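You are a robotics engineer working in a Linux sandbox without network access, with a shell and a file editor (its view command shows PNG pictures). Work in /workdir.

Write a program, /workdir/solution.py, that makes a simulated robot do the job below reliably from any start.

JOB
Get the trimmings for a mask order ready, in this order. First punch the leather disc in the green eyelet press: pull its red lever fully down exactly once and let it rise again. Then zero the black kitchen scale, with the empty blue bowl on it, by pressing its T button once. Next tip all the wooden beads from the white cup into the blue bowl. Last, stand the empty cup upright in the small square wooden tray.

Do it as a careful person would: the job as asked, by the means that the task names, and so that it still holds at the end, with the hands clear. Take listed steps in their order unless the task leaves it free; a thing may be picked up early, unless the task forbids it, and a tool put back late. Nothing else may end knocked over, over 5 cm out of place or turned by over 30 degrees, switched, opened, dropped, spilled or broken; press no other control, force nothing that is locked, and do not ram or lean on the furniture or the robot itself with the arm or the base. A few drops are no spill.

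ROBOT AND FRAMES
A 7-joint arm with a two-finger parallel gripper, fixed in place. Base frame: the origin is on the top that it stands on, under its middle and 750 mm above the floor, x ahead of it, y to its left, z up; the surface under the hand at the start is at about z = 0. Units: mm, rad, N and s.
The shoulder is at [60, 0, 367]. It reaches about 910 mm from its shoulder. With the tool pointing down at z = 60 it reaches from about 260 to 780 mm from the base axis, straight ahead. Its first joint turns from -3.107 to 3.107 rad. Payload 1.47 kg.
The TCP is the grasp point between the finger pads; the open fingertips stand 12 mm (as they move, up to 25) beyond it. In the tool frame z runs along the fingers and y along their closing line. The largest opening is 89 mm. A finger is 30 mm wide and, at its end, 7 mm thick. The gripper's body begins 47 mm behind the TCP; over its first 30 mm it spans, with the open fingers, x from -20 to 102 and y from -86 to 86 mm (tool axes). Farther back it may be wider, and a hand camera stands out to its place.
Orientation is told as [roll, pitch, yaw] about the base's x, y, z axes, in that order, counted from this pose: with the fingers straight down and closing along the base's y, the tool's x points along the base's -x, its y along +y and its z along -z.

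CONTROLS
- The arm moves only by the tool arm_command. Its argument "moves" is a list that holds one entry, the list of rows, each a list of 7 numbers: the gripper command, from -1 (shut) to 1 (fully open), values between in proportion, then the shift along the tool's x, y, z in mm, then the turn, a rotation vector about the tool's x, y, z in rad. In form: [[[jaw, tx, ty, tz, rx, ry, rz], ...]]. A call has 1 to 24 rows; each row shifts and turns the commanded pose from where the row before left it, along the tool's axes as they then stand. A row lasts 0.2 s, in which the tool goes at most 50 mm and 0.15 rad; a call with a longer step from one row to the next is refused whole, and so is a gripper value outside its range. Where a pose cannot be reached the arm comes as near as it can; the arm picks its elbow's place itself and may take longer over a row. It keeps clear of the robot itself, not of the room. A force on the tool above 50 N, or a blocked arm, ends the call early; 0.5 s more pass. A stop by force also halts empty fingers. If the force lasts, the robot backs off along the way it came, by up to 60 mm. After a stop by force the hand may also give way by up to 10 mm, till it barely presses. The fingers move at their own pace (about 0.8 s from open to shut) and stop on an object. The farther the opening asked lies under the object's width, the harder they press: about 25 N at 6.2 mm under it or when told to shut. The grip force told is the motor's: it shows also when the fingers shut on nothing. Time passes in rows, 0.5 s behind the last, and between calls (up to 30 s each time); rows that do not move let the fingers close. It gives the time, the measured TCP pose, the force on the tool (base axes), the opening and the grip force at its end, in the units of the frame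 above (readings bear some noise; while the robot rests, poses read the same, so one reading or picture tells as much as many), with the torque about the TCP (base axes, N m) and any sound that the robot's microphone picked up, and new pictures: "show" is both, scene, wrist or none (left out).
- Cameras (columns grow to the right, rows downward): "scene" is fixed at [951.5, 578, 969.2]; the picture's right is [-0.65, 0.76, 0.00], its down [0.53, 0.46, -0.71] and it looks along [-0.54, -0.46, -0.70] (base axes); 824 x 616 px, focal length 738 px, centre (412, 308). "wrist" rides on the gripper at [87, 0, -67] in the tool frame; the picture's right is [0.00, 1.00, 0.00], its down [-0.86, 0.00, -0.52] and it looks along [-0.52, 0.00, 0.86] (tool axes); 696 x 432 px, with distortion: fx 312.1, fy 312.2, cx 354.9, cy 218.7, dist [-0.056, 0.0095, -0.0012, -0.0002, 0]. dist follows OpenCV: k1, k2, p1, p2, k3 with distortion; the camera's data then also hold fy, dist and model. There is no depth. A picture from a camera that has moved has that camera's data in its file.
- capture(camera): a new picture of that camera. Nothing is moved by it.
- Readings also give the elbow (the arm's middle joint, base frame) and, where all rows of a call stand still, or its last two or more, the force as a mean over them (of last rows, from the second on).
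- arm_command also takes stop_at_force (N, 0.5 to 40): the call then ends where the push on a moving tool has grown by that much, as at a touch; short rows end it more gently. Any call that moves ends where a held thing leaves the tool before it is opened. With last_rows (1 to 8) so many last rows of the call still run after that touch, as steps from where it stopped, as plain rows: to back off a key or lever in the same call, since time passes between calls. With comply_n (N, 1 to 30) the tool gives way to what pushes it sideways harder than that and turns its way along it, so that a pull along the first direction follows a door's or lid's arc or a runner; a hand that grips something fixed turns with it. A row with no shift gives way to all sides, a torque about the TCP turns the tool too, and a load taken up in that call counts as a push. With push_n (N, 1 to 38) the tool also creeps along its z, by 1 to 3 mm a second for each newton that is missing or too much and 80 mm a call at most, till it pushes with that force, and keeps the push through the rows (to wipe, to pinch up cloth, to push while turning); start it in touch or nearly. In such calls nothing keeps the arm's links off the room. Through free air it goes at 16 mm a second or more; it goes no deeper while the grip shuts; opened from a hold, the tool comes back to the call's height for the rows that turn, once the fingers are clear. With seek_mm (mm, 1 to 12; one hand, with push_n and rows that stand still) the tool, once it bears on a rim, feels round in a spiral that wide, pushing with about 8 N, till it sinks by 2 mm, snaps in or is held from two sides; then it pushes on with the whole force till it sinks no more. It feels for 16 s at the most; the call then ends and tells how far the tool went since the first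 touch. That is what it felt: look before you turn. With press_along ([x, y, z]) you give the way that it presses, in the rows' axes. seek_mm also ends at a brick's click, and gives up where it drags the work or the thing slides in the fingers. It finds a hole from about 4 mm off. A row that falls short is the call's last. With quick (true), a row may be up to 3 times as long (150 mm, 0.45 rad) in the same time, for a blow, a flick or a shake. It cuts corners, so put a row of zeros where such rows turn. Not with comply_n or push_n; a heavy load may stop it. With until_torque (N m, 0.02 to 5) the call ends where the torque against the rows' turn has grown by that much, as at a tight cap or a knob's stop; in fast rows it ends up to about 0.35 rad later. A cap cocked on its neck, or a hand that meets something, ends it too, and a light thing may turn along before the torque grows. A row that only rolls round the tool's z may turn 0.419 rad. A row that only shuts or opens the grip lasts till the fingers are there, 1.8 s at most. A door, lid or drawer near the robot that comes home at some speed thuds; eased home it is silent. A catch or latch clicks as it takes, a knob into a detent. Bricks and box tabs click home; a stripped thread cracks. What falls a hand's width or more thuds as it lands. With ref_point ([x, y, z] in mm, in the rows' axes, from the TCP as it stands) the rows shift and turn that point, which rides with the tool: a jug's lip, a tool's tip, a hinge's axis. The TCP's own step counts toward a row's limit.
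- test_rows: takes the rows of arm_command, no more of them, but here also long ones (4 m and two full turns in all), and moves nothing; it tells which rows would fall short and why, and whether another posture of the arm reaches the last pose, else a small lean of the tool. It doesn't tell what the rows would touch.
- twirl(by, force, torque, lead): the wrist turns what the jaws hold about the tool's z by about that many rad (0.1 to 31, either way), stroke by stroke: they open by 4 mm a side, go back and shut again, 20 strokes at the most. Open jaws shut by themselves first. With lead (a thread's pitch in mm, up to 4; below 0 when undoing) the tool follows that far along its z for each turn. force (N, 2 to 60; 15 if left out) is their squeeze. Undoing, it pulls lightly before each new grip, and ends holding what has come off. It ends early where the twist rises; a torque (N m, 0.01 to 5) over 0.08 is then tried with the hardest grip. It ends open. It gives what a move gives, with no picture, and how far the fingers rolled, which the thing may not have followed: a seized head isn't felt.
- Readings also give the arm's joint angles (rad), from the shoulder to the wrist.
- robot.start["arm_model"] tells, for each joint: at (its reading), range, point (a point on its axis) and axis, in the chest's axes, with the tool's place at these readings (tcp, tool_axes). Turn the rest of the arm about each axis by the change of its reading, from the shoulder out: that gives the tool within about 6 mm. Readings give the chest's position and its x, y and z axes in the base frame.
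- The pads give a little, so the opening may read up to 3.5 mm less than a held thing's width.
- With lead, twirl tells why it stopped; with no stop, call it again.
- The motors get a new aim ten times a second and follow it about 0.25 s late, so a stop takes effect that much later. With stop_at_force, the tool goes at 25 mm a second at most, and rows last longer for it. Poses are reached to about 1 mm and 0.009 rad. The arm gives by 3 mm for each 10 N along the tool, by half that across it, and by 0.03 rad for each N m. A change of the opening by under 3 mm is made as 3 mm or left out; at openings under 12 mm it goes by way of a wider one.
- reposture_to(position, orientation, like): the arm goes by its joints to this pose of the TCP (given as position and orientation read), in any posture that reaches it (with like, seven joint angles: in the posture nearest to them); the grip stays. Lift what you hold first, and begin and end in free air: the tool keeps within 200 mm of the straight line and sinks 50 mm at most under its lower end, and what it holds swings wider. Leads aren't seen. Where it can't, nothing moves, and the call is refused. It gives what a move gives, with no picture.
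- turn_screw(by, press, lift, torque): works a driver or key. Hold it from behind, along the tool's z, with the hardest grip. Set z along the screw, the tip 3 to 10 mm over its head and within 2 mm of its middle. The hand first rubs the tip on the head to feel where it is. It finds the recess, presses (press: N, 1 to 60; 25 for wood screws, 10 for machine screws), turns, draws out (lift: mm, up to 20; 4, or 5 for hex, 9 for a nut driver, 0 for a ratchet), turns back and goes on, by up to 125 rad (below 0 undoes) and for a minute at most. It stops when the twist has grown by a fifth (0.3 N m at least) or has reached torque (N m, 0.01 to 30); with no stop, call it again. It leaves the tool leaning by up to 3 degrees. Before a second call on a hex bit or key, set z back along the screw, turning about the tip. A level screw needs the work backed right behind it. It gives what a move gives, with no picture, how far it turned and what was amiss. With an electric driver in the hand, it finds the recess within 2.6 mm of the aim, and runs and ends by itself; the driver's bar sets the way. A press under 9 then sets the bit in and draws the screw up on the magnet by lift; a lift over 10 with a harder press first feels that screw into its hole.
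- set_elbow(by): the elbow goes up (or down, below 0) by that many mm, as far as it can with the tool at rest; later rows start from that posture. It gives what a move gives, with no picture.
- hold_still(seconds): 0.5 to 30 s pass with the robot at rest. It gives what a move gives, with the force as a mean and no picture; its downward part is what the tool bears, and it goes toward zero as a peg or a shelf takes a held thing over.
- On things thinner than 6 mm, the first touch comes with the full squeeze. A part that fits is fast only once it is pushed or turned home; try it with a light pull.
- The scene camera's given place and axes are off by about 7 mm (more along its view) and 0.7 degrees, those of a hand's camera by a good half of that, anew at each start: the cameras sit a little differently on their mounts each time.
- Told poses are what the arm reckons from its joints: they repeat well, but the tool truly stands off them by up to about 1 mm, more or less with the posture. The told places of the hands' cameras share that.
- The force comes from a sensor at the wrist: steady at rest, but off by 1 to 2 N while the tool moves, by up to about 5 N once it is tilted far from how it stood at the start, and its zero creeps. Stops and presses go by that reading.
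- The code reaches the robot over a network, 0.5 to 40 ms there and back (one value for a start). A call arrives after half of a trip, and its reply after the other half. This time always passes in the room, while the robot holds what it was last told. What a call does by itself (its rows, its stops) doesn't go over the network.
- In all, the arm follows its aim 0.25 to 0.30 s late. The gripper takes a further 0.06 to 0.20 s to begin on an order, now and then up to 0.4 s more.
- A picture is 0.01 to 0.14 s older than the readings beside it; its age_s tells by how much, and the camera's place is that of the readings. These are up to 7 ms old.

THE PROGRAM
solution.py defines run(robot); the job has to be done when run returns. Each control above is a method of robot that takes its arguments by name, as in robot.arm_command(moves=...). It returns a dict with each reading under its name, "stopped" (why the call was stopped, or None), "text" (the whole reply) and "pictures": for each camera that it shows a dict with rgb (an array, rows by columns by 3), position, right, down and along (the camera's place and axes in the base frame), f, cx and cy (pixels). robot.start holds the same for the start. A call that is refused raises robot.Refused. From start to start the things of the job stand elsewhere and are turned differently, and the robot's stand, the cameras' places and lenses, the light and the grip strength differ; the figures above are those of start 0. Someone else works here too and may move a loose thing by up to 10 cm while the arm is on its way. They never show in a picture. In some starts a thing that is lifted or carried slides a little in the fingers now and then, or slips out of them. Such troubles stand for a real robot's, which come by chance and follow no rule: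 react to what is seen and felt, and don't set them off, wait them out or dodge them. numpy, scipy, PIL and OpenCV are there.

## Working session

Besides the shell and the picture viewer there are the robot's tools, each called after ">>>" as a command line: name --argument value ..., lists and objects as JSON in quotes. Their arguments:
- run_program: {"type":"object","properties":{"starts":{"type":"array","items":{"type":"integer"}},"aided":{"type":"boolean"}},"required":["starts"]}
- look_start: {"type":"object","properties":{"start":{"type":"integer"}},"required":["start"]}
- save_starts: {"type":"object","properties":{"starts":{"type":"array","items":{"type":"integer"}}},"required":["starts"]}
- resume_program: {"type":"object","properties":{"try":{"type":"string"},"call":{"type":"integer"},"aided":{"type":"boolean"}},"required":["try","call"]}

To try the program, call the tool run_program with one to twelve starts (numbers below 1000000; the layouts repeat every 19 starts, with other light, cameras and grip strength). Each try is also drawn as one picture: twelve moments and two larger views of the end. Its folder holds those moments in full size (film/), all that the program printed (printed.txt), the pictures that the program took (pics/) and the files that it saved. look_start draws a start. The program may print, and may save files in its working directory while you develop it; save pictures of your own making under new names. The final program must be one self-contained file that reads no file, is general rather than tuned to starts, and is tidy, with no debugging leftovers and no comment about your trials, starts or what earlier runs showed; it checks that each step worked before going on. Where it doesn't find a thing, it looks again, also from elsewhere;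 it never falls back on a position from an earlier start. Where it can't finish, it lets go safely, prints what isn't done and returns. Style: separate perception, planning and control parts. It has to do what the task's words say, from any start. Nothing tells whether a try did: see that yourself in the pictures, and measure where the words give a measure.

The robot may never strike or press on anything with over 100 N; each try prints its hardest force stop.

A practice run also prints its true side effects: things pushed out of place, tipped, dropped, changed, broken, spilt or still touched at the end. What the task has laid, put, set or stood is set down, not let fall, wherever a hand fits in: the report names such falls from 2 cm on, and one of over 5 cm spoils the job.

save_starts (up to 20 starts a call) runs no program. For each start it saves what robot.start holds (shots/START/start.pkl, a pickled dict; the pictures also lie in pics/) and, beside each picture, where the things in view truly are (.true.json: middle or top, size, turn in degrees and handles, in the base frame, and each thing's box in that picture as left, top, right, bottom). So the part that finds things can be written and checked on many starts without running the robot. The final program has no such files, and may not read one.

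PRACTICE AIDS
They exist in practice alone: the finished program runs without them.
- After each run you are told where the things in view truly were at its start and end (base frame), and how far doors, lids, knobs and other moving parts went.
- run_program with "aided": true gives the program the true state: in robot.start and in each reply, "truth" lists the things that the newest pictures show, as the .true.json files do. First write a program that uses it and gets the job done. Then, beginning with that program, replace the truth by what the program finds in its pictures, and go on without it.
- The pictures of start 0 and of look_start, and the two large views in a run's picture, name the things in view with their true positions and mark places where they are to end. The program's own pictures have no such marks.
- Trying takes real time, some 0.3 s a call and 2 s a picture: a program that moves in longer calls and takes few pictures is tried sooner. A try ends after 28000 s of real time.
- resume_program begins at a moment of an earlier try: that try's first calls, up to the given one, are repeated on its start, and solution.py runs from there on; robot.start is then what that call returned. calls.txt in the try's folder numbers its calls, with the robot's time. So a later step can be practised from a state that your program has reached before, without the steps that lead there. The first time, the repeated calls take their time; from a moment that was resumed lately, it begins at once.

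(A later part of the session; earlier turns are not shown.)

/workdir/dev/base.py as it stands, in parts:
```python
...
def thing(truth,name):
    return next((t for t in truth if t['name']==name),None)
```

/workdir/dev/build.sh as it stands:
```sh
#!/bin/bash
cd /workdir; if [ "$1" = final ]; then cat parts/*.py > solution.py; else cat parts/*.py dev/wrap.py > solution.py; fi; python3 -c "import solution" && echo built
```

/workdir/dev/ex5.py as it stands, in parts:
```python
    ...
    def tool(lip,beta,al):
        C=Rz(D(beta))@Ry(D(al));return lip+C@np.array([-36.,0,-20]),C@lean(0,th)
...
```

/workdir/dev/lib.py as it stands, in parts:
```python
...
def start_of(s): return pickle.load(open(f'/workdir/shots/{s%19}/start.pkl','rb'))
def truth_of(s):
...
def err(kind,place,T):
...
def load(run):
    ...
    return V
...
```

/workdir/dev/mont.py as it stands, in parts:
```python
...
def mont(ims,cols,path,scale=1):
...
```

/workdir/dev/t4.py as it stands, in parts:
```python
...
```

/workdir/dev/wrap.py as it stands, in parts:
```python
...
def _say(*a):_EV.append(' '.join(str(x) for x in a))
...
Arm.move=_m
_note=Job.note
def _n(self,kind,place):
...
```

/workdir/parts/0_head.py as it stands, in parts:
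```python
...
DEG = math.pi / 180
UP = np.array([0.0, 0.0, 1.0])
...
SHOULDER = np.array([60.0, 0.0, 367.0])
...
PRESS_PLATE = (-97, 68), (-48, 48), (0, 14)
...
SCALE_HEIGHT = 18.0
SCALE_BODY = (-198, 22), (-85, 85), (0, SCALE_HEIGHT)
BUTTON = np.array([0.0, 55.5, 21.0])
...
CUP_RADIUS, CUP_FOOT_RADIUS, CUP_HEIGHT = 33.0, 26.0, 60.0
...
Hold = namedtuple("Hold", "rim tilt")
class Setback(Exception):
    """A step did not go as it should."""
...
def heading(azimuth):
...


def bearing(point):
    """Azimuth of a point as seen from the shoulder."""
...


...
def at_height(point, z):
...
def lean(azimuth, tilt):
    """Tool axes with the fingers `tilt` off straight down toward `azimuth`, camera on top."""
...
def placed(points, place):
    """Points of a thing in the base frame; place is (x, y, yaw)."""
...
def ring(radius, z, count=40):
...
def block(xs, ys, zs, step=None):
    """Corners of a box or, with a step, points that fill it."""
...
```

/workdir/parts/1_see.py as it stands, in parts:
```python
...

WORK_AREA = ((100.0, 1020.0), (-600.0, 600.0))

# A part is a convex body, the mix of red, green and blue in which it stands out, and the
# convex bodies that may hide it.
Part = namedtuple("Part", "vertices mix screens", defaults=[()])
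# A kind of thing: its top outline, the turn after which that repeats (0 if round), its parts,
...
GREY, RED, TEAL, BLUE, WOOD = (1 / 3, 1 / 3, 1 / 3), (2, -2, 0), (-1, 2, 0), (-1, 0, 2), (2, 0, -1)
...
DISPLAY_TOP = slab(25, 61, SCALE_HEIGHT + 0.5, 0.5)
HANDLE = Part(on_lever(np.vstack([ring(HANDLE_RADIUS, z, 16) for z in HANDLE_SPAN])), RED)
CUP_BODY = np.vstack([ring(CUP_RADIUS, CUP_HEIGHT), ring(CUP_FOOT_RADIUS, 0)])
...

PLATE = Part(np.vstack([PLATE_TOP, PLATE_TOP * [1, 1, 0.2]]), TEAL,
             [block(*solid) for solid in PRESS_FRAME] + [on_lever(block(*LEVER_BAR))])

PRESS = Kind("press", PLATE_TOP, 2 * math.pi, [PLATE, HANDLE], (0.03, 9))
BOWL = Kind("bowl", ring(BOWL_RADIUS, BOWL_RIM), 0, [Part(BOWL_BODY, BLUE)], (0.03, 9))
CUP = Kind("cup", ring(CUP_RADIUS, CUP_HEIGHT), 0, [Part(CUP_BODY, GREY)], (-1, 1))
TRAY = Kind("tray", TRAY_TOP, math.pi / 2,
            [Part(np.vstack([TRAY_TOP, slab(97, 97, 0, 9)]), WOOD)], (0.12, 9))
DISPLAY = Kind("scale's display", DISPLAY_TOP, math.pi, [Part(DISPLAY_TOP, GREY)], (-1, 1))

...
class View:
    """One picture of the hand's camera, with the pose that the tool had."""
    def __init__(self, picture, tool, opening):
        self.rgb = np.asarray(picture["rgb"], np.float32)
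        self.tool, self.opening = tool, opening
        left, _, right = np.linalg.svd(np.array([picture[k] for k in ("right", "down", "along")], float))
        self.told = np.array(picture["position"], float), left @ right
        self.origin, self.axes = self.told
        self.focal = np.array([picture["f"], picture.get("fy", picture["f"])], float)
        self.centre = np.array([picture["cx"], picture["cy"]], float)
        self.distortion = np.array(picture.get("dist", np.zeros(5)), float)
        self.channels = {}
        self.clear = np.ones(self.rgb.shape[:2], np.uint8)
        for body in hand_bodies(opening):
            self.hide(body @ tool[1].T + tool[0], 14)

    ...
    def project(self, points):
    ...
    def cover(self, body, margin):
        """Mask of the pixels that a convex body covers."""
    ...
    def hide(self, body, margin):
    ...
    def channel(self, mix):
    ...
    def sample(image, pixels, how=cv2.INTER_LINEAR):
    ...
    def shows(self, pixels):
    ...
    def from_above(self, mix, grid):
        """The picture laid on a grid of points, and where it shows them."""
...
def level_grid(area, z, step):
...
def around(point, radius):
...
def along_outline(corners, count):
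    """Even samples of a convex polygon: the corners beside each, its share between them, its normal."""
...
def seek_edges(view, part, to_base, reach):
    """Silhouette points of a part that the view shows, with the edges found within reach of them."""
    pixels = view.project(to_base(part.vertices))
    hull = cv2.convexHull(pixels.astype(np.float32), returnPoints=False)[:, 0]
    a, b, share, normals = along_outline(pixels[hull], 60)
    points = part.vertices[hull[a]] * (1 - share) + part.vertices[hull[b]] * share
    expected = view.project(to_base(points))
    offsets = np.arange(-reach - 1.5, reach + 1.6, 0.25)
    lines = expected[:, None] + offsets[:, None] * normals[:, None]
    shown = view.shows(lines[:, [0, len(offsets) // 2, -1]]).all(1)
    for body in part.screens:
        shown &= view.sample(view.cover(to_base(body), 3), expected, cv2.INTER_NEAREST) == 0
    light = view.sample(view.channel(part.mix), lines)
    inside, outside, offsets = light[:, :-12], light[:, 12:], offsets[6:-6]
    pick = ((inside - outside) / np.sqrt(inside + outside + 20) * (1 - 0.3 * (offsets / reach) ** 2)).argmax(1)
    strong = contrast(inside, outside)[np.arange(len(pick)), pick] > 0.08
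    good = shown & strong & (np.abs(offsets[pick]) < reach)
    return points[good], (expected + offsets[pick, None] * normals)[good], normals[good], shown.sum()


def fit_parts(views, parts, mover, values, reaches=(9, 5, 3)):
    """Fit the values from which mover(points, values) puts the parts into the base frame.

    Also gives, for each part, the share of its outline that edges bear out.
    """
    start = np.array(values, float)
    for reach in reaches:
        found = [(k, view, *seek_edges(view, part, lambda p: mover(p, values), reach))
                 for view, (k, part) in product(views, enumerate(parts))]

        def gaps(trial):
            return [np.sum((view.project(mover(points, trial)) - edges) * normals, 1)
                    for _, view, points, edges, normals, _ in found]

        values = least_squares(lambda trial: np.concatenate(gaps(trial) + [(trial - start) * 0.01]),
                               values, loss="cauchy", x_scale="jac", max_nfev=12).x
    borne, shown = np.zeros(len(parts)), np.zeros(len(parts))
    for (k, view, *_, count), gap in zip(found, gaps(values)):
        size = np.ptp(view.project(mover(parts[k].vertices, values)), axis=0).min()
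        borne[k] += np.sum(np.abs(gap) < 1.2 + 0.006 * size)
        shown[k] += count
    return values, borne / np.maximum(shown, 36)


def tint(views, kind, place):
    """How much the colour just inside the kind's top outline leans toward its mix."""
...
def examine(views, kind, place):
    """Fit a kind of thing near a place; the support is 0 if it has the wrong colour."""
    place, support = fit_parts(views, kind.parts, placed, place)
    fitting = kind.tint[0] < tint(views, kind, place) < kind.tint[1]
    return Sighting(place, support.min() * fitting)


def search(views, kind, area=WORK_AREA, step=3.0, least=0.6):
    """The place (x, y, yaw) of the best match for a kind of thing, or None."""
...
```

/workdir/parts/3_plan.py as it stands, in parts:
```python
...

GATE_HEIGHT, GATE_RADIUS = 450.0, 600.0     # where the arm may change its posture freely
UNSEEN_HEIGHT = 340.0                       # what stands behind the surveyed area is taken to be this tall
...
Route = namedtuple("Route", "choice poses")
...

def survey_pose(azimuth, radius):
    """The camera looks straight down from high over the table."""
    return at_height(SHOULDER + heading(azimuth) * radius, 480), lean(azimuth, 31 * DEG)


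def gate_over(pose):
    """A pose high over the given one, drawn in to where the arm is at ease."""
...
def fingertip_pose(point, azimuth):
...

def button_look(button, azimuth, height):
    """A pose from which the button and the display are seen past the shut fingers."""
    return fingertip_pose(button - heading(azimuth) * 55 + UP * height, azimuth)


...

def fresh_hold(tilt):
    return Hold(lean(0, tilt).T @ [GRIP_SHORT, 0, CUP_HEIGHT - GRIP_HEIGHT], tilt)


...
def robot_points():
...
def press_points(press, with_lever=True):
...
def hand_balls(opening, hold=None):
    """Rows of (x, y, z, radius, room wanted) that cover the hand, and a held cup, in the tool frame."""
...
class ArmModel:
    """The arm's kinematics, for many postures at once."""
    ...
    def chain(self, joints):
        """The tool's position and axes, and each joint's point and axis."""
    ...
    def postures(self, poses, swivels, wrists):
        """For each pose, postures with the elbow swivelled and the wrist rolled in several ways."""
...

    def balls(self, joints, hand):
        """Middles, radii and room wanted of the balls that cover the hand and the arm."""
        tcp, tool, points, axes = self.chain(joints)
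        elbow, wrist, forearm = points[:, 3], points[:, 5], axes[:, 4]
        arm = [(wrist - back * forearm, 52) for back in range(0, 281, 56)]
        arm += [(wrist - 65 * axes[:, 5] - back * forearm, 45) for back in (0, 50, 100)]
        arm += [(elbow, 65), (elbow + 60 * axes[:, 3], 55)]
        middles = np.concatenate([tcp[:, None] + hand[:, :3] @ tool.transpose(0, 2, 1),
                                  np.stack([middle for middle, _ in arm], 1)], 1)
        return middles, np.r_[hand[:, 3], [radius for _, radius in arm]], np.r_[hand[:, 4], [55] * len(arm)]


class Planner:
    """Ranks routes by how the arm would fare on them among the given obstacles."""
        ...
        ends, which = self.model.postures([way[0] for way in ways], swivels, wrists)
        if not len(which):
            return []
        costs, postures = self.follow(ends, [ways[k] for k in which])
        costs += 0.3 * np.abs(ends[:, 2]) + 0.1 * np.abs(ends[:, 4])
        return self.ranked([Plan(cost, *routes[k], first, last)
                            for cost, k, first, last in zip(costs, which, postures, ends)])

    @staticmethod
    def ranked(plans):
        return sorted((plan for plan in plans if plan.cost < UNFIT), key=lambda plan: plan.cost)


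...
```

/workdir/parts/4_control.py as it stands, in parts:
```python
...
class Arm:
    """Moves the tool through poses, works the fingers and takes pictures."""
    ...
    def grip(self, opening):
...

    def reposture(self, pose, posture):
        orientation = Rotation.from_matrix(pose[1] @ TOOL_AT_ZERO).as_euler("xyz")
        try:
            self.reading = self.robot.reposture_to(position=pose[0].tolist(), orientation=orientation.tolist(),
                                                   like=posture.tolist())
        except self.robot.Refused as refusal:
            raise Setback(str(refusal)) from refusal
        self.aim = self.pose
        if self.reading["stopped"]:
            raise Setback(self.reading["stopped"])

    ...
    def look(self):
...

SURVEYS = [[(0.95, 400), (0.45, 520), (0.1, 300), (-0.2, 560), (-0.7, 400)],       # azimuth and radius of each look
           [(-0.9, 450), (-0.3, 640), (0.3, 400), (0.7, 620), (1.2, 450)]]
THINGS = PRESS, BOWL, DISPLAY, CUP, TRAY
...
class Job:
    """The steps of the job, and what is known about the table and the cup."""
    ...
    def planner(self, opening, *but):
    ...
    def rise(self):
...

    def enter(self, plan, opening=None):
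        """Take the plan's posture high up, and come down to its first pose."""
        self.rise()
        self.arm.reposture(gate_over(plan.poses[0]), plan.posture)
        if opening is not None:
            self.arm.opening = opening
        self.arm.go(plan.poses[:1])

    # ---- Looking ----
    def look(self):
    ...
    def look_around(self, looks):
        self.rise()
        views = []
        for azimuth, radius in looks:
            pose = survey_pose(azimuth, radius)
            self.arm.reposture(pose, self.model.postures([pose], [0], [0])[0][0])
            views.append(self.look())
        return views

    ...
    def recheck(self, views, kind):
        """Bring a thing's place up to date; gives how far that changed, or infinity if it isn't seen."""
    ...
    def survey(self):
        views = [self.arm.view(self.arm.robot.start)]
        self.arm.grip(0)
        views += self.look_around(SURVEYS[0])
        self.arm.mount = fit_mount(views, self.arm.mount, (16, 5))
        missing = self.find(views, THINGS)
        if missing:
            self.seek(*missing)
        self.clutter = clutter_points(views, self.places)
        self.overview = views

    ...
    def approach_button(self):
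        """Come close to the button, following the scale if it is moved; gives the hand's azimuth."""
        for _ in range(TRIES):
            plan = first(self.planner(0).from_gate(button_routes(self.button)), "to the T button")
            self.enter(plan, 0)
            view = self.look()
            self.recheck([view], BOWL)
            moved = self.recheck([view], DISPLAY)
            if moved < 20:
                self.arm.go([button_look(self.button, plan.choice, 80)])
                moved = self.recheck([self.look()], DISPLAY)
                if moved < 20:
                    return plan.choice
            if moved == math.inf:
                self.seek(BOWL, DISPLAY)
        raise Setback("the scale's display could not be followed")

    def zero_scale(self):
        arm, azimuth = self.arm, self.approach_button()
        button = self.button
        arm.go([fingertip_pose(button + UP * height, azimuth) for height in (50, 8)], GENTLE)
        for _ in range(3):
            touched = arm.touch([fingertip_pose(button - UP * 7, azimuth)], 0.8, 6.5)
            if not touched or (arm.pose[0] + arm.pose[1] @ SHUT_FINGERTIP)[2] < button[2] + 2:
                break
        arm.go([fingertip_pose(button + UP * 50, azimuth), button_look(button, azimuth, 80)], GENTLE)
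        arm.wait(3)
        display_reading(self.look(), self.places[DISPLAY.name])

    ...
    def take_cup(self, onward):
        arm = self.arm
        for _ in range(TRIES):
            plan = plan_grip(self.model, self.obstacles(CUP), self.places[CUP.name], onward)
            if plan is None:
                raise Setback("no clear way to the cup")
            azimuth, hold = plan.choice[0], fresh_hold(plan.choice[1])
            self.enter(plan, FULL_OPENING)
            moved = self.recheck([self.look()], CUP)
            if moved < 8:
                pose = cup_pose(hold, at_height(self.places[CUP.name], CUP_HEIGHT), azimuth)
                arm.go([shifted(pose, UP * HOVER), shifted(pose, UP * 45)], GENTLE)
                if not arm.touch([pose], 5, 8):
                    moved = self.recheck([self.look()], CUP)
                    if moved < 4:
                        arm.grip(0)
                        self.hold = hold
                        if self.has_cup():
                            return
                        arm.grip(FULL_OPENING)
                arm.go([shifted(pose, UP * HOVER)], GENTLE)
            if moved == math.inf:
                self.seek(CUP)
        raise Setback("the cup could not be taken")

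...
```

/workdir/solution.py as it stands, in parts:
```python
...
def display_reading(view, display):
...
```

View /workdir/pics/m.png

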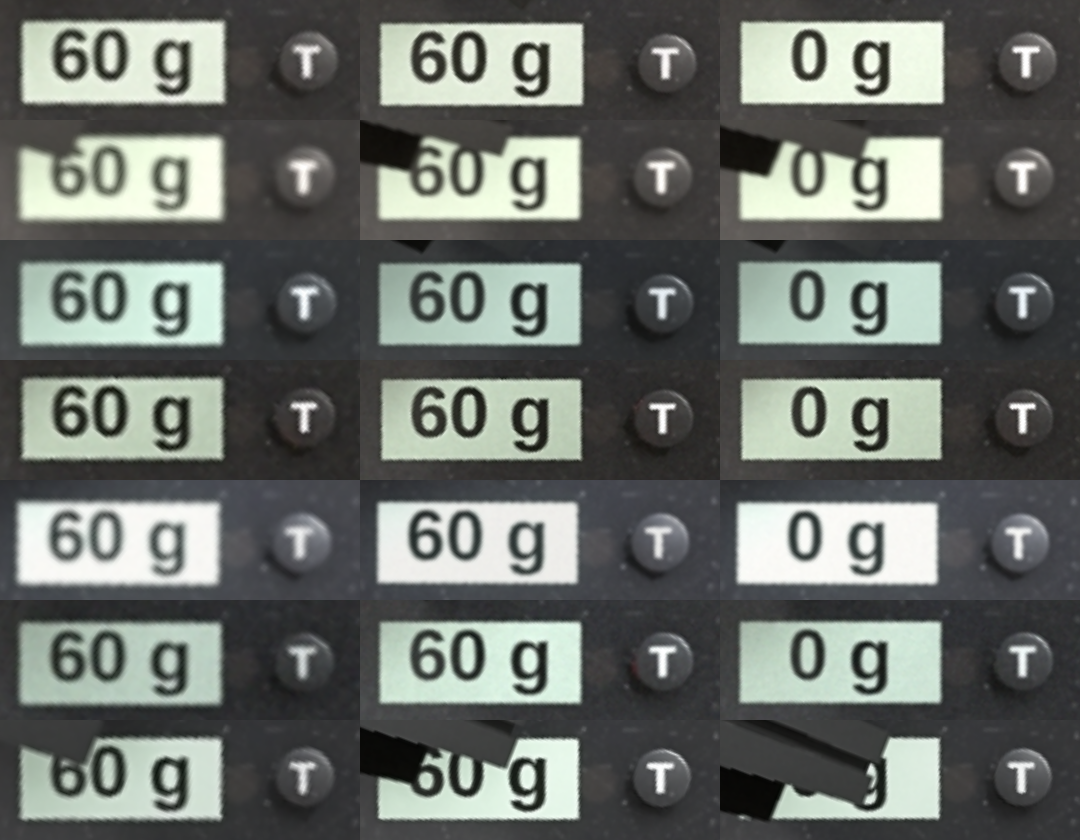

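```bash
cd /workdir; python3 - <<'E'
s=open('parts/1_see.py').read()
s=s.replace('''# A part is a convex body, the mix of red, green and blue in which it stands out, and the
# convex bodies that may hide it.
Part = namedtuple("Part", "vertices mix screens", defaults=[()])''','''# A part is a convex body, the mix of red, green and blue in which it stands out, the share
# of its outline that has to be in view, and the convex bodies that may hide it.
Part = namedtuple("Part", "vertices mix needed screens", defaults=[0.6, ()])''')
s=s.replace("PLATE_TOP * [1, 1, 0.2]]), TEAL,\n","PLATE_TOP * [1, 1, 0.2]]), TEAL, 0.5,\n")
s=s.replace("[Part(DISPLAY_TOP, GREY)]","[Part(DISPLAY_TOP, GREY, 0.95)]")
s=s.replace("borne / np.maximum(shown, 36)","borne / np.maximum(shown, [part.needed * OUTLINE_SAMPLES for part in parts])")
s=s.replace("along_outline(pixels[hull], 60)","along_outline(pixels[hull], OUTLINE_SAMPLES)")
s=s.replace('''WORK_AREA = ((100.0, 1020.0), (-600.0, 600.0))
''','''WORK_AREA = ((100.0, 1020.0), (-600.0, 600.0))
OUTLINE_SAMPLES = 60
''')
s=s.replace("self.hide(body @ tool[1].T + tool[0], 14)","self.hide(body @ tool[1].T + tool[0], 11)")
s=s.replace('''def fit_parts(views, parts, mover, values, reaches=(9, 5, 3)):
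    """Fit the values from which mover(points, values) puts the parts into the base frame.

    Also gives, for each part, the share of its outline that edges bear out.
    """''','''def fit_parts(views, parts, mover, values, stiffness=0.01, reaches=(9, 5, 3)):
    """Fit the values from which mover(points, values) puts the parts into the base frame.

    The stiffness holds them to those given. Also gives, for each part, the share of its
    outline that edges bear out.
    """''')
s=s.replace("(trial - start) * 0.01","(trial - start) * stiffness")
s=s.replace('''    place, support = fit_parts(views, kind.parts, placed, place)
''','''    values, support = fit_parts(views, kind.parts, lambda points, v: placed(points, v) + UP * v[3],
                                np.r_[place, 0], stiffness=np.array([0.01, 0.01, 0.01, 0.4]))
    place = values[:3]
''')
s=s.replace("    fitting = kind.tint[0] < tint(views, kind, place) < kind.tint[1]\n","    fitting = abs(values[3]) < 8 and kind.tint[0] < tint(views, kind, place) < kind.tint[1]\n")
open('parts/1_see.py','w').write(s)
E
cat > parts/2_see.py <<'E'


def relocate(views, kind, place):
    """Where a thing is now that was at the given place; None if the views don't show it."""
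    sighting = examine(views, kind, place)
    if sighting.support > 0.8:
        return sighting.place
    found = search(views, kind, around(place, 190), 1.5 if kind is DISPLAY else 2.5, max(0.6, sighting.support))
    return sighting.place if found is None and sighting.support > 0.6 else found


# ---- Closer looks: the lever, the display and the cup in the hand ----

def lever_is_up(views, press):
    shift, support = fit_parts(views, [HANDLE], lambda points, by: placed(points, press + [*by, 0]), np.zeros(2))
    return support[0] > 0.5 and np.linalg.norm(shift) < 10


def facing_away(display, bowl):
    """The display's place with its x axis pointing away from the bowl."""
    flipped = (display[:2] - bowl[:2]) @ heading(display[2])[:2] < 0
    return display + [0, 0, math.pi * flipped]


def reads_zero(view, display):
    """Whether the text is as short as "0 g"; None if it can't be made out."""
    step = 0.5
    light, shown = view.from_above(GREY, placed(level_grid(((-8, 5), (-27, 27)), SCALE_HEIGHT, step), display))
    paper = cv2.dilate(light, np.ones((25, 25), np.uint8))
    darkness = 1 - light.min(1) / (paper.max(1) + 1)
    inked = np.flatnonzero(darkness > 0.5 * darkness.max())
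    if not shown.all() or darkness.max() < 0.15:
        return None
    span, middle = (inked[-1] - inked[0]) * step, (inked[-1] + inked[0]) / 2 * step - 27
    return bool(span < 36) if span > 24 and abs(middle) < 3.5 else None


def held_points(points, hold, tool):
    """Points of the held cup in the base frame."""
    return ((points - UP * CUP_HEIGHT) @ lean(0, hold.tilt) + hold.rim) @ tool[1].T + tool[0]


def measure_hold(view, hold):
    """How the cup sits between the fingers; None if its rim isn't seen there."""
    def mover(points, rim):
        return held_points(points, Hold(rim, hold.tilt), view.tool)

    rim, support = fit_parts([view], [Part(CUP_BODY, GREY, 0.4)], mover, hold.rim, reaches=(24, 12, 6, 3))
    return Hold(rim, hold.tilt) if support[0] > 0.6 else None


def beads_in_cup(view, hold):
    """Whether anything of a bead's size, coloured or dark, shows inside the held cup."""
    inside = view.cover(held_points(ring(CUP_RADIUS - 7, CUP_HEIGHT), hold, view.tool), 0)
    rgb, grey = cv2.GaussianBlur(view.rgb, (0, 0), 1.5), cv2.GaussianBlur(view.channel(GREY), (0, 0), 1.5)
    warmth = (rgb[..., 0] - rgb[..., 2]) / (rgb[..., 0] + 25)
    dark = grey + 8 < 0.66 * (cv2.morphologyEx(grey, cv2.MORPH_CLOSE, disc(35)) + 8)
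    spots = ((warmth > 0.45) | dark) * inside * view.clear
    return bool(cv2.morphologyEx(spots, cv2.MORPH_OPEN, disc(9)).any())


# ---- Whatever else stands on the table ----

def disc(size):
    return cv2.getStructuringElement(cv2.MORPH_ELLIPSE, (size, size))


def thing_bodies(kind, place):
    """Convex bodies that make up a thing."""
    if kind is PRESS:
        bodies = [block(*PRESS_PLATE)] + PLATE.screens
    else:
        bodies = [block(*SCALE_BODY) if kind is DISPLAY else kind.parts[0].vertices]
    return [placed(body, place) for body in bodies]


def clutter_heights(views, known, step=4.0, rise=8.0):
    """A grid over the table and the height of the unknown things on it.

    Space that all views show brighter than the table may be filled. A ray needs only the
    lowest such place on it to be filled, so a flat card raises nothing.
    """
    grid, levels = level_grid(WORK_AREA, 0, step), np.arange(0, 97, rise)
    bright, dim = np.zeros((2, len(levels)) + grid.shape[:2], np.uint8)
    for view in views:
        table, shown = view.from_above(GREY, level_grid(((250, 650), (-300, 300)), 0, 10))
        lit = cv2.dilate((view.channel(GREY) > 1.7 * np.median(table[shown]) + 8).astype(np.uint8), disc(3))
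        hidden = np.max([view.cover(body, 4) for body in known], 0)
        for k, z in enumerate(levels):
            pixels = view.project(grid + UP * z)
            seen = view.shows(pixels) & (view.sample(hidden, pixels, cv2.INTER_NEAREST) == 0)
            is_lit = view.sample(lit, pixels, cv2.INTER_NEAREST) > 0
            bright[k] += seen & is_lit
            dim[k] += seen & ~is_lit
    filled, needs = ((bright >= 2) & (dim == 0)).astype(np.uint8), np.zeros_like(bright)
    for view in views:
        foot = (view.origin[:2] - grid[0, 0, :2]) / step
        for k, z in enumerate(levels[2:], 2):
            below = np.zeros_like(filled[k])
            for j in range(k):
                spread = (view.origin[2] - z) / (view.origin[2] - levels[j])
                along_rays = np.column_stack([np.eye(2) * spread, foot * (1 - spread)])
                below |= cv2.warpAffine(filled[j], along_rays, grid.shape[1::-1], flags=cv2.INTER_NEAREST)
            needs[k] += filled[k] & ~cv2.dilate(below, disc(3))
    return grid, np.max((needs > 0) * levels[:, None, None], 0), filled


def clutter_points(views, known):
    return np.zeros((0, 3))
E
cd dev; cat > t10.py <<'E'
from lib import *
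K={k.name:k for k in(PRESS,BOWL,CUP,TRAY,DISPLAY)}
ims=[]
for r,s in [(f'008_start{s}',s) for s in (1,2,3,4,6,7,11,13,17)]:
    V=load(r);T=truth_of(s);t=time.time()
    g,h,f=clutter_heights(V[:6],sum([thing_bodies(K[n],T[n]) for n in T],[]));t=time.time()-t
    im=np.zeros(g.shape);cnt=np.zeros(g.shape[:2])
    for v in V[:6]:
        p=v.project(g);sh=v.shows(p);im+=v.sample(v.rgb,p)*sh[...,None];cnt+=sh
    im=(im/np.maximum(cnt,1)[...,None]*.6).astype(np.uint8)
    col=cv2.applyColorMap((h*2.6).astype(np.uint8),cv2.COLORMAP_JET)[...,::-1];im[h>0]=col[h>0];ims.append(im)
    print(s,round(t,1),[(k.name[:5],err(k,p,T).tolist() if p is not None else None,round(examine(V[:6],k,p).support,2) if p is not None else 0) for k in K.values() for p in [search(V[:6],k) if k is not DISPLAY else search(V[:6],k,around(T['bowl'],170),1.5)]])
    print('   zero',[reads_zero(v,T[DISPLAY.name]) for v in V if 'zero_scale' in v.e['who'] and 'seek' not in v.e['who']],'beads',''.join(str(int(beads_in_cup(v,Hold(*v.e['hold'])))) for v in V if v.e['hold']),'hold',''.join(str(int(measure_hold(v,Hold(*v.e['hold'])) is not None)) for v in V if v.e['hold']))
mont(ims,5,'../pics/m.png',1.3)
E
python3 t10.py | sed 's/np.float64//g'
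```

```text
1 0.4 [('press', [-0.0, 1.1, -0.7], (0.9)), ('bowl', [-0.1, 1.8, 0.0], (0.97)), ('cup', [0.1, 1.2, 0.0], (0.99)), ('tray', [-0.4, 3.2, 0.3], (0.95)), ('scale', [0.3, 1.3, -0.3], (0.93))]
   zero [None, None, None] beads 1111000000 hold 1101101011
2 0.4 [('press', [0.1, -0.4, -0.5], (0.89)), ('bowl', [-0.1, 0.1, 0.0], (0.95)), ('cup', [0.3, 0.1, 0.0], (1.0)), ('tray', [-0.5, 0.2, -0.5], (0.99)), ('scale', [0.8, -0.5, -0.5], (0.91))]
   zero [None, None, None] beads 1111000000 hold 1101111111
3 0.4 [('press', [0.8, 1.0, -1.2], (0.9)), ('bowl', [0.3, 1.4, 0.0], (0.97)), ('cup', [0.8, 0.6, 0.0], (0.96)), ('tray', [0.1, 1.9, 0.5], (0.93)), ('scale', [0.4, -0.2, -0.4], (0.93))]
   zero [] beads  hold 
4 0.4 [('press', [0.1, -0.1, -0.5], (0.84)), ('bowl', [-0.0, 0.8, 0.0], (0.96)), ('cup', [0.2, 0.4, 0.0], (0.98)), ('tray', [-1.5, 2.3, 0.4], (1.0)), ('scale', [-0.1, 0.7, -0.4], (0.95))]
   zero [None, None, None] beads 1111000000 hold 1111111111
6 0.4 [('press', [1.3, -0.9, -1.3], (0.73)), ('bowl', [0.3, -1.7, 0.0], (0.86)), ('cup', [1.6, 0.2, 0.0], (0.98)), ('tray', [-1.5, -1.0, -0.2], (0.96)), ('scale', [-0.0, -1.7, -0.8], (0.95))]
   zero [None, None, None] beads  hold 
7 0.4 [('press', [0.4, -0.6, -0.6], (0.8)), ('bowl', [-0.2, -0.2, 0.0], (0.92)), ('cup', [1.9, -1.3, 0.0], (0.99)), ('tray', [-0.3, 0.3, 0.5], (0.99)), ('scale', [0.8, -0.6, -0.6], (0.97))]
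   zero [None, None, None] beads  hold 
11 0.4 [('press', [-0.1, -0.7, -1.3], (0.78)), ('bowl', [-2.1, -0.9, 0.0], (0.91)), ('cup', [-2.1, -1.3, 0.0], (0.95)), ('tray', [-4.3, -0.4, 0.1], (0.99)), ('scale', [-1.3, -1.0, -0.4], (0.96))]
   zero [] beads  hold 
13 0.3 [('press', [1.2, -0.8, -0.6], (0.84)), ('bowl', [0.2, 0.0, 0.0], (0.98)), ('cup', [1.0, -0.5, 0.0], (0.97)), ('tray', [-0.5, 0.2, -0.4], (1.0)), ('scale', [0.1, -1.0, -0.3], (0.93))]
   zero [None, None, None, None, None] beads  hold 
17 0.3 [('press', [0.2, 0.2, -1.2], (0.82)), ('bowl', [0.4, 1.8, 0.0], (0.98)), ('cup', [0.3, 0.8, 0.0], (0.98)), ('tray', [1.4, 2.4, -0.1], (1.0)), ('scale', [0.7, 0.9, -0.5], (0.94))]
   zero [None, None, None] beads 1111100000 hold 1110111111
```

View /workdir/pics/m.png

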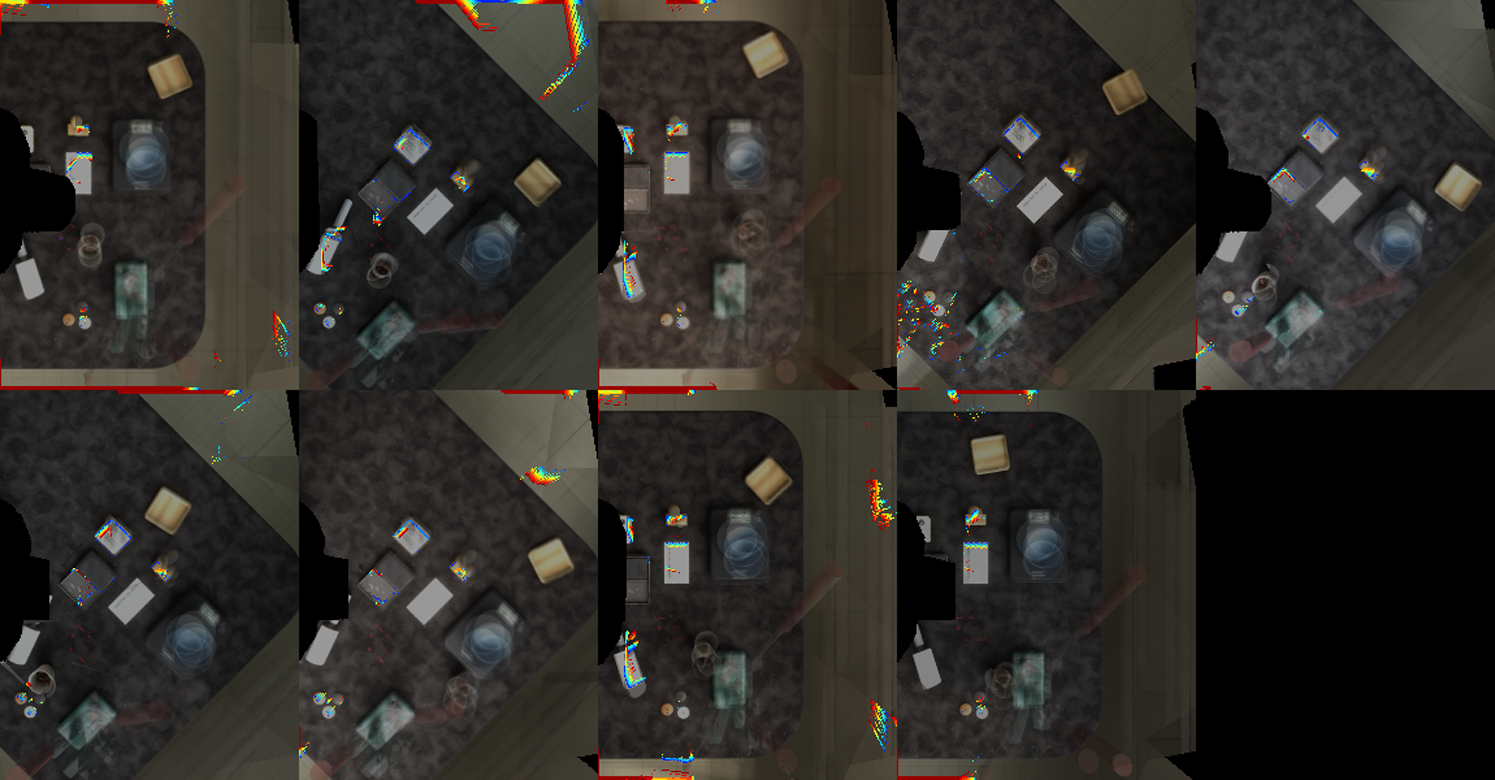

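```bash
cd /workdir/dev; cat > t11.py <<'E'
from lib import *
p0=start_of(0)['pictures']['wrist']
def fake(az,r,tilt,op,z=500):
    p=at_height(SHOULDER+heading(az)*r,z);R=lean(az,tilt*DEG)
    pic=dict(p0,position=p+R@[87,0,-67],right=R@[0,1,0],down=R@[-.86,0,-.52],along=R@[-.52,0,.86]);return View(pic,(p,R),op)
g=level_grid(WORK_AREA,20,4);ims=[]
for S in ([(0.9,330,15),(0.2,330,15),(-.5,330,15),(.65,560,25),(.05,600,25),(-.55,560,25)],[(1.0,380,15),(0.3,340,15),(-.6,380,15),(.6,600,15),(.1,600,25),(-.4,600,15)]):
  for op in(0,89):
    c=sum(v.shows(v.project(g))&(np.linalg.norm(g[...,:2]-v.origin[:2],axis=-1)<620) for v in [fake(*a,op) for a in S])
    im=cv2.applyColorMap((c*42).astype(np.uint8),cv2.COLORMAP_JET)[...,::-1].copy()
    for x,y in((228,5),(220,137),(594,-113),(899,-26),(344,-400),(610,-428),(375,403),(795,-315),(150,-200)):cv2.circle(im,((x-100)//4,(y+600)//4),4,(255,255,255),-1)
    ims.append(im)
mont(ims,4,'../pics/m.png',1.2)
E
python3 t11.py
```

```text
(no output)
```

View /workdir/pics/m.png

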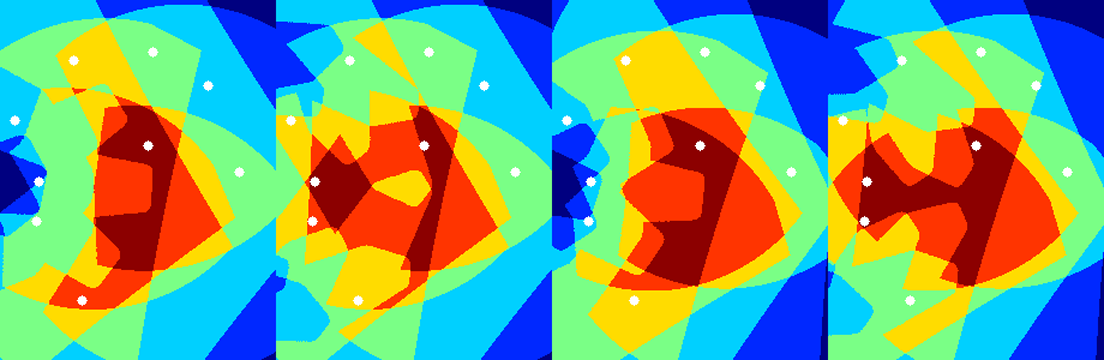

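```bash
cd /workdir; python3 - <<'E'
s=open('parts/2_see.py').read()
a=s.index('def clutter_heights(')
s=s[:a]+'''def clutter_heights(views, known, grid):
    """Over each point of the grid, the height at which the views agree on some edge; 0 for the table."""
    levels, edges = np.arange(0, 91, 6), []
    for view in views:
        light = np.log(view.channel(GREY) + 20)
        unknown = np.max([view.cover(body, 8) for body in known], 0) == 0
        edges.append(np.where(unknown, cv2.GaussianBlur(light, (0, 0), 1) - cv2.GaussianBlur(light, (0, 0), 4), np.nan))
    agreement = []
    for z in levels:
        laid = []
        for view, image in zip(views, edges):
            pixels = view.project(grid + UP * z)
            steep = np.linalg.norm(grid[..., :2] - view.origin[:2], axis=-1) < 1.1 * view.origin[2]
            laid.append(np.where(view.shows(pixels) & steep, view.sample(image, pixels), np.nan))
        count, total, power = np.sum(~np.isnan(laid), 0), np.nansum(laid, 0), np.nansum(np.square(laid), 0)
        shared = (total ** 2 - power) / np.maximum(count - 1, 1) * (count >= 3)
        agreement.append(cv2.blur(shared, (7, 7)) / (cv2.blur(power, (7, 7)) + 0.01))
    agreement = np.array(agreement)
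    raised = (agreement.max(0) > 0.5) & (agreement.max(0) > agreement[:2].max(0) + 0.15)
    return levels[agreement.argmax(0)] * cv2.morphologyEx(raised.astype(np.uint8), cv2.MORPH_OPEN, disc(3))


def clutter_points(views, known):
    return np.zeros((0, 3))
'''
s=s.replace('''    light, shown = view.from_above(GREY, placed(level_grid(((-8, 5), (-27, 27)), SCALE_HEIGHT, step), display))
    paper = cv2.dilate(light, np.ones((25, 25), np.uint8))
    darkness = 1 - light.min(1) / (paper.max(1) + 1)
    inked = np.flatnonzero(darkness > 0.5 * darkness.max())
    if not shown.all() or darkness.max() < 0.15:
        return None
''','''    light, shown = view.from_above(GREY, placed(level_grid(((-8, 5), (-27, 27)), SCALE_HEIGHT, step), display))
    paper = cv2.dilate(light, np.ones((25, 25), np.uint8))
    darkness = 1 - light.min(1) / (paper.max(1) + 1)
    if not shown.all() or darkness.max() < 0.15:
        return None
    inked = np.flatnonzero(darkness > 0.5 * darkness.max())
''')
open('parts/2_see.py','w').write(s)

s=open('parts/3_plan.py').read()
s=s.replace("450.0, 600.0     #","500.0, 580.0     #")
s=s.replace('''def survey_pose(azimuth, radius):
    """The camera looks straight down from high over the table."""
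    return at_height(SHOULDER + heading(azimuth) * radius, 480), lean(azimuth, 31 * DEG)
''','''def survey_pose(azimuth, radius):
    """The camera looks down from high over the table, and back at the base when close in."""
    tilt = np.interp(radius, [330, 560], [15, 25]) * DEG
    return at_height(SHOULDER + heading(azimuth) * radius, GATE_HEIGHT), lean(azimuth, tilt)
''')
a=s.index('def button_look(');b=s.index('def fresh_hold(')
s=s[:a]+'''def display_look(display, azimuth, height):
    """A pose from which the display and the button are seen past the shut fingers."""
    return fingertip_pose(placed(BUTTON * [1, 0.3, 1], display) - heading(azimuth) * 105 + UP * height, azimuth)


def button_routes(display):
    button = placed(BUTTON, display)
    return [Route(azimuth, [display_look(display, azimuth, 190), display_look(display, azimuth, 90),
                            fingertip_pose(button + UP * 60, azimuth), fingertip_pose(button + UP * 12, azimuth)])
            for azimuth in bearing(button) + np.array([0, -25, 25, -50, 50]) * DEG]


'''+s[b:]
s=s.replace('''    def balls(self, joints, hand):''','''    def swing(self, first, last, arch):
        """Postures from one to another, between which hand and wrist rise by the arch instead of sinking."""
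        share = np.linspace(0, 1, 2 + int(np.abs(last - first).max() / 0.12))[:, None]
        joints, wanted = first + share * (last - first), None
        for _ in range(12):
            tcp, tool, points, axes = self.chain(joints)
            spots = np.stack([tcp, tcp - 250 * tool[:, :, 2]], 1)
            if wanted is None:
                wanted = spots[0, :, 2] + share * (spots[-1, :, 2] - spots[0, :, 2]) + arch * np.sin(math.pi * share)
            lifts = np.cross(axes[:, None], spots[:, :, None] - points[:, None])[..., 2]
            lack = np.maximum(wanted - spots[..., 2], 0)[..., None]
            step = lifts.transpose(0, 2, 1) @ np.linalg.solve(lifts @ lifts.transpose(0, 2, 1) + 900 * np.eye(2), lack)
            joints = np.clip(joints + 0.6 * step[..., 0], *self.limits)
        return joints

    def balls(self, joints, hand):''')
s=s.replace('''    @staticmethod
    def ranked''','''    def stations(self, first, last):
        """Postures, each a short way from the one before, by which the arm gets clear from first to last."""
        swings = [self.model.swing(first, last, arch) for arch in (0, 60, 140)]
        crowding = [self.crowding(swing).max() for swing in swings]
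        if min(crowding) > 0.8:
            raise Setback("no clear way to another posture")
        swing = swings[int(np.argmin(crowding))]
        way = np.r_[0, np.cumsum(np.abs(np.diff(swing, axis=0)).max(1))]
        marks = np.linspace(0, way[-1], 2 + int(way[-1] / 0.75))[1:]
        return [swing[np.abs(way - mark).argmin()] for mark in marks[:-1]] + [last]

    @staticmethod
    def ranked''')
open('parts/3_plan.py','w').write(s)

s=open('parts/4_control.py').read()
s=s.replace('''    def reposture(self, pose, posture):
        orientation''','''    def reposture(self, pose, posture):
        orientation''')
s=s.replace('''SURVEYS = [[(0.95, 400), (0.45, 520), (0.1, 300), (-0.2, 560), (-0.7, 400)],       # azimuth and radius of each look
           [(-0.9, 450), (-0.3, 640), (0.3, 400), (0.7, 620), (1.2, 450)]]''','''# The azimuth and radius of each look: the first round, and another from elsewhere.
SURVEYS = [[(0.65, 560), (0.05, 600), (-0.55, 560), (-0.5, 330), (0.2, 330), (0.9, 330)],
           [(1.1, 480), (0.35, 620), (-0.25, 470), (-0.95, 480)]]''')
s=s.replace('''        views = [self.arm.view(self.arm.robot.start)]
        self.arm.grip(0)
        views += self.look_around(SURVEYS[0])
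''','''        views = [self.arm.view(self.arm.robot.start)] + self.look_around(SURVEYS[0])
''')
s=s.replace('''    def enter(self, plan, opening=None):
        """Take the plan's posture high up, and come down to its first pose."""
        self.rise()
        self.arm.reposture(gate_over(plan.poses[0]), plan.posture)
''','''    def take_posture(self, posture):
        self.rise()
        for station in self.planner(self.arm.width, CUP).stations(self.arm.joints, posture):
            position, axes, _, _ = self.model.chain(station[None])
            self.arm.reposture((position[0], axes[0]), station)

    def enter(self, plan, opening=None):
        """Take the plan's posture high up, and come down to its first pose."""
        self.take_posture(plan.posture)
''')
s=s.replace('''        self.rise()
        views = []
        for azimuth, radius in looks:
            pose = survey_pose(azimuth, radius)
            self.arm.reposture(pose, self.model.postures([pose], [0], [0])[0][0])
''','''        views = []
        for posture in self.model.postures([survey_pose(*look) for look in looks], [0], [0])[0]:
            self.take_posture(posture)
''')
s=s.replace("self.clutter = clutter_points(views, self.places)","self.clutter = clutter_points(views, [body for kind in THINGS for body in thing_bodies(kind, self.places[kind.name])])")
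s=s.replace("button_routes(self.button)","button_routes(self.places[DISPLAY.name])")
s=s.replace("button_look(self.button, plan.choice, 80)","display_look(self.places[DISPLAY.name], plan.choice, 90)")
s=s.replace("for height in (50, 8)]","for height in (60, 7)]").replace("button - UP * 7, azimuth)], 0.8, 6.5)","button - UP * 12, azimuth)], 0.9, 6)")
s=s.replace("fingertip_pose(button + UP * 50, azimuth), button_look(button, azimuth, 80)]","fingertip_pose(button + UP * 60, azimuth), display_look(self.places[DISPLAY.name], azimuth, 90)]")
s=s.replace("        display_reading(self.look(), self.places[DISPLAY.name])","        self.zero = reads_zero(self.look(), self.places[DISPLAY.name])")
s=s.replace('''                    moved = self.recheck([self.look()], CUP)
                    if moved < 4:
                        arm.grip(0)
                        self.hold = hold
''','''                    seen = measure_hold(arm.look(), hold)
                    if seen is not None and np.linalg.norm(seen.rim - hold.rim) < 7:
                        arm.grip(0)
                        self.hold = hold
''')
open('parts/4_control.py','w').write(s)
s=open('dev/wrap.py').read()
s=s.replace("_note=Job.note","""_rp=Arm.reposture
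def _rp2(self,pose,q):
    t=self.reading['time_s']
    try:_rp(self,pose,q)
    finally:_say('  repost','dt',round(self.reading['time_s']-t,1),'p',self.pose[0],'q',self.joints,'dq',round(np.abs(self.joints-q).max(),2))
Arm.reposture=_rp2
_rz=reads_zero
def reads_zero(*a):
    r=_rz(*a);_say('  reads_zero',r);return r
_bc=beads_in_cup
def beads_in_cup(*a):
    r=_bc(*a);_say('  beads',r);return r
_note=Job.note""")
open('dev/wrap.py','w').write(s)
E
dev/build.sh; cd dev; python3 - <<'E'
from t4 import *
for s,a,b in((7,[0.16,0.04,0.02,1.82,-0.03,0.79,0.01],[-1.18,0.94,2.03,2.25,0.15,1.18,-1.42]),(6,[-1.11,1.15,1.95,2.11,-0.08,1.35,-1.32],None),(0,start_of(0)['joint angles'],None)):
    M=ArmModel(start_of(s));T=truth_of(s)
    if b is None:b=M.postures([survey_pose(.65,560)],[0],[0])[0][0]
    P=Planner(M,np.vstack([robot_points(),press_points(T['press'])]),hand_balls(89))
    q=np.array([a]+P.stations(np.array(a),np.array(b)));print(np.c_[q,M.chain(q)[0]]);print([round(M.chain(np.linspace(x,y,9))[0][:,2].min()) for x,y in zip(q,q[1:])])
V=load('008_start2');T=truth_of(2)
for v in V[8:11]:
    l,sh=v.from_above(GREY,placed(level_grid(((-8,5),(-27,27)),18,.5),T[DISPLAY.name]));print(v.e['who'],sh.mean())
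E
```

```text
built
[[  0.16   0.04   0.02   1.82  -0.03   0.79   0.01 649.17 103.31 452.71]
 [ -0.23   0.26   0.76   1.67   0.34   0.78  -0.41 607.77 337.54 452.48]
 [ -0.55   0.48   1.37   1.72   0.29   1.01  -0.75 460.61 422.81 452.3 ]
 [ -1.18   0.94   2.03   2.25   0.15   1.18  -1.42 276.5  314.49 451.95]]
[435, 430, 424]
[[ -1.11   1.15   1.95   2.11  -0.08   1.35  -1.32 330.75 266.5  450.45]
 [ -0.49   0.67   1.6    1.71   0.13   1.24  -0.85 329.31 449.48 467.93]
 [ -0.07   0.33   1.1    1.55   0.41   1.33  -0.54 306.19 494.91 479.59]
 [  0.24   0.17   0.55   1.61   0.32   0.91  -0.31 481.01 467.32 488.34]
 [  0.65  -0.05   0.     1.76   0.     1.    -0.   505.81 338.9  500.  ]]
[445, 455, 465, 484]
[[  0.6   -0.11   0.06   1.52   0.01   1.74  -2.48 390.6  260.1  550.76]
 [  0.61  -0.1    0.05   1.58   0.01   1.52  -1.89 430.45 288.54 538.67]
 [  0.62  -0.08   0.03   1.64   0.     1.33  -1.3  461.46 309.95 526.59]
 [  0.64  -0.06   0.01   1.7    0.     1.14  -0.59 488.34 327.73 512.09]
 [  0.65  -0.05   0.     1.76  -0.     1.     0.   505.81 338.9  500.  ]]
[539, 527, 512, 500]
look<look<approach_button<zero_scale 0.6809116809116809
look<look<approach_button<zero_scale 0.8112535612535613
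look<look<zero_scale 0.8187321937321937
```

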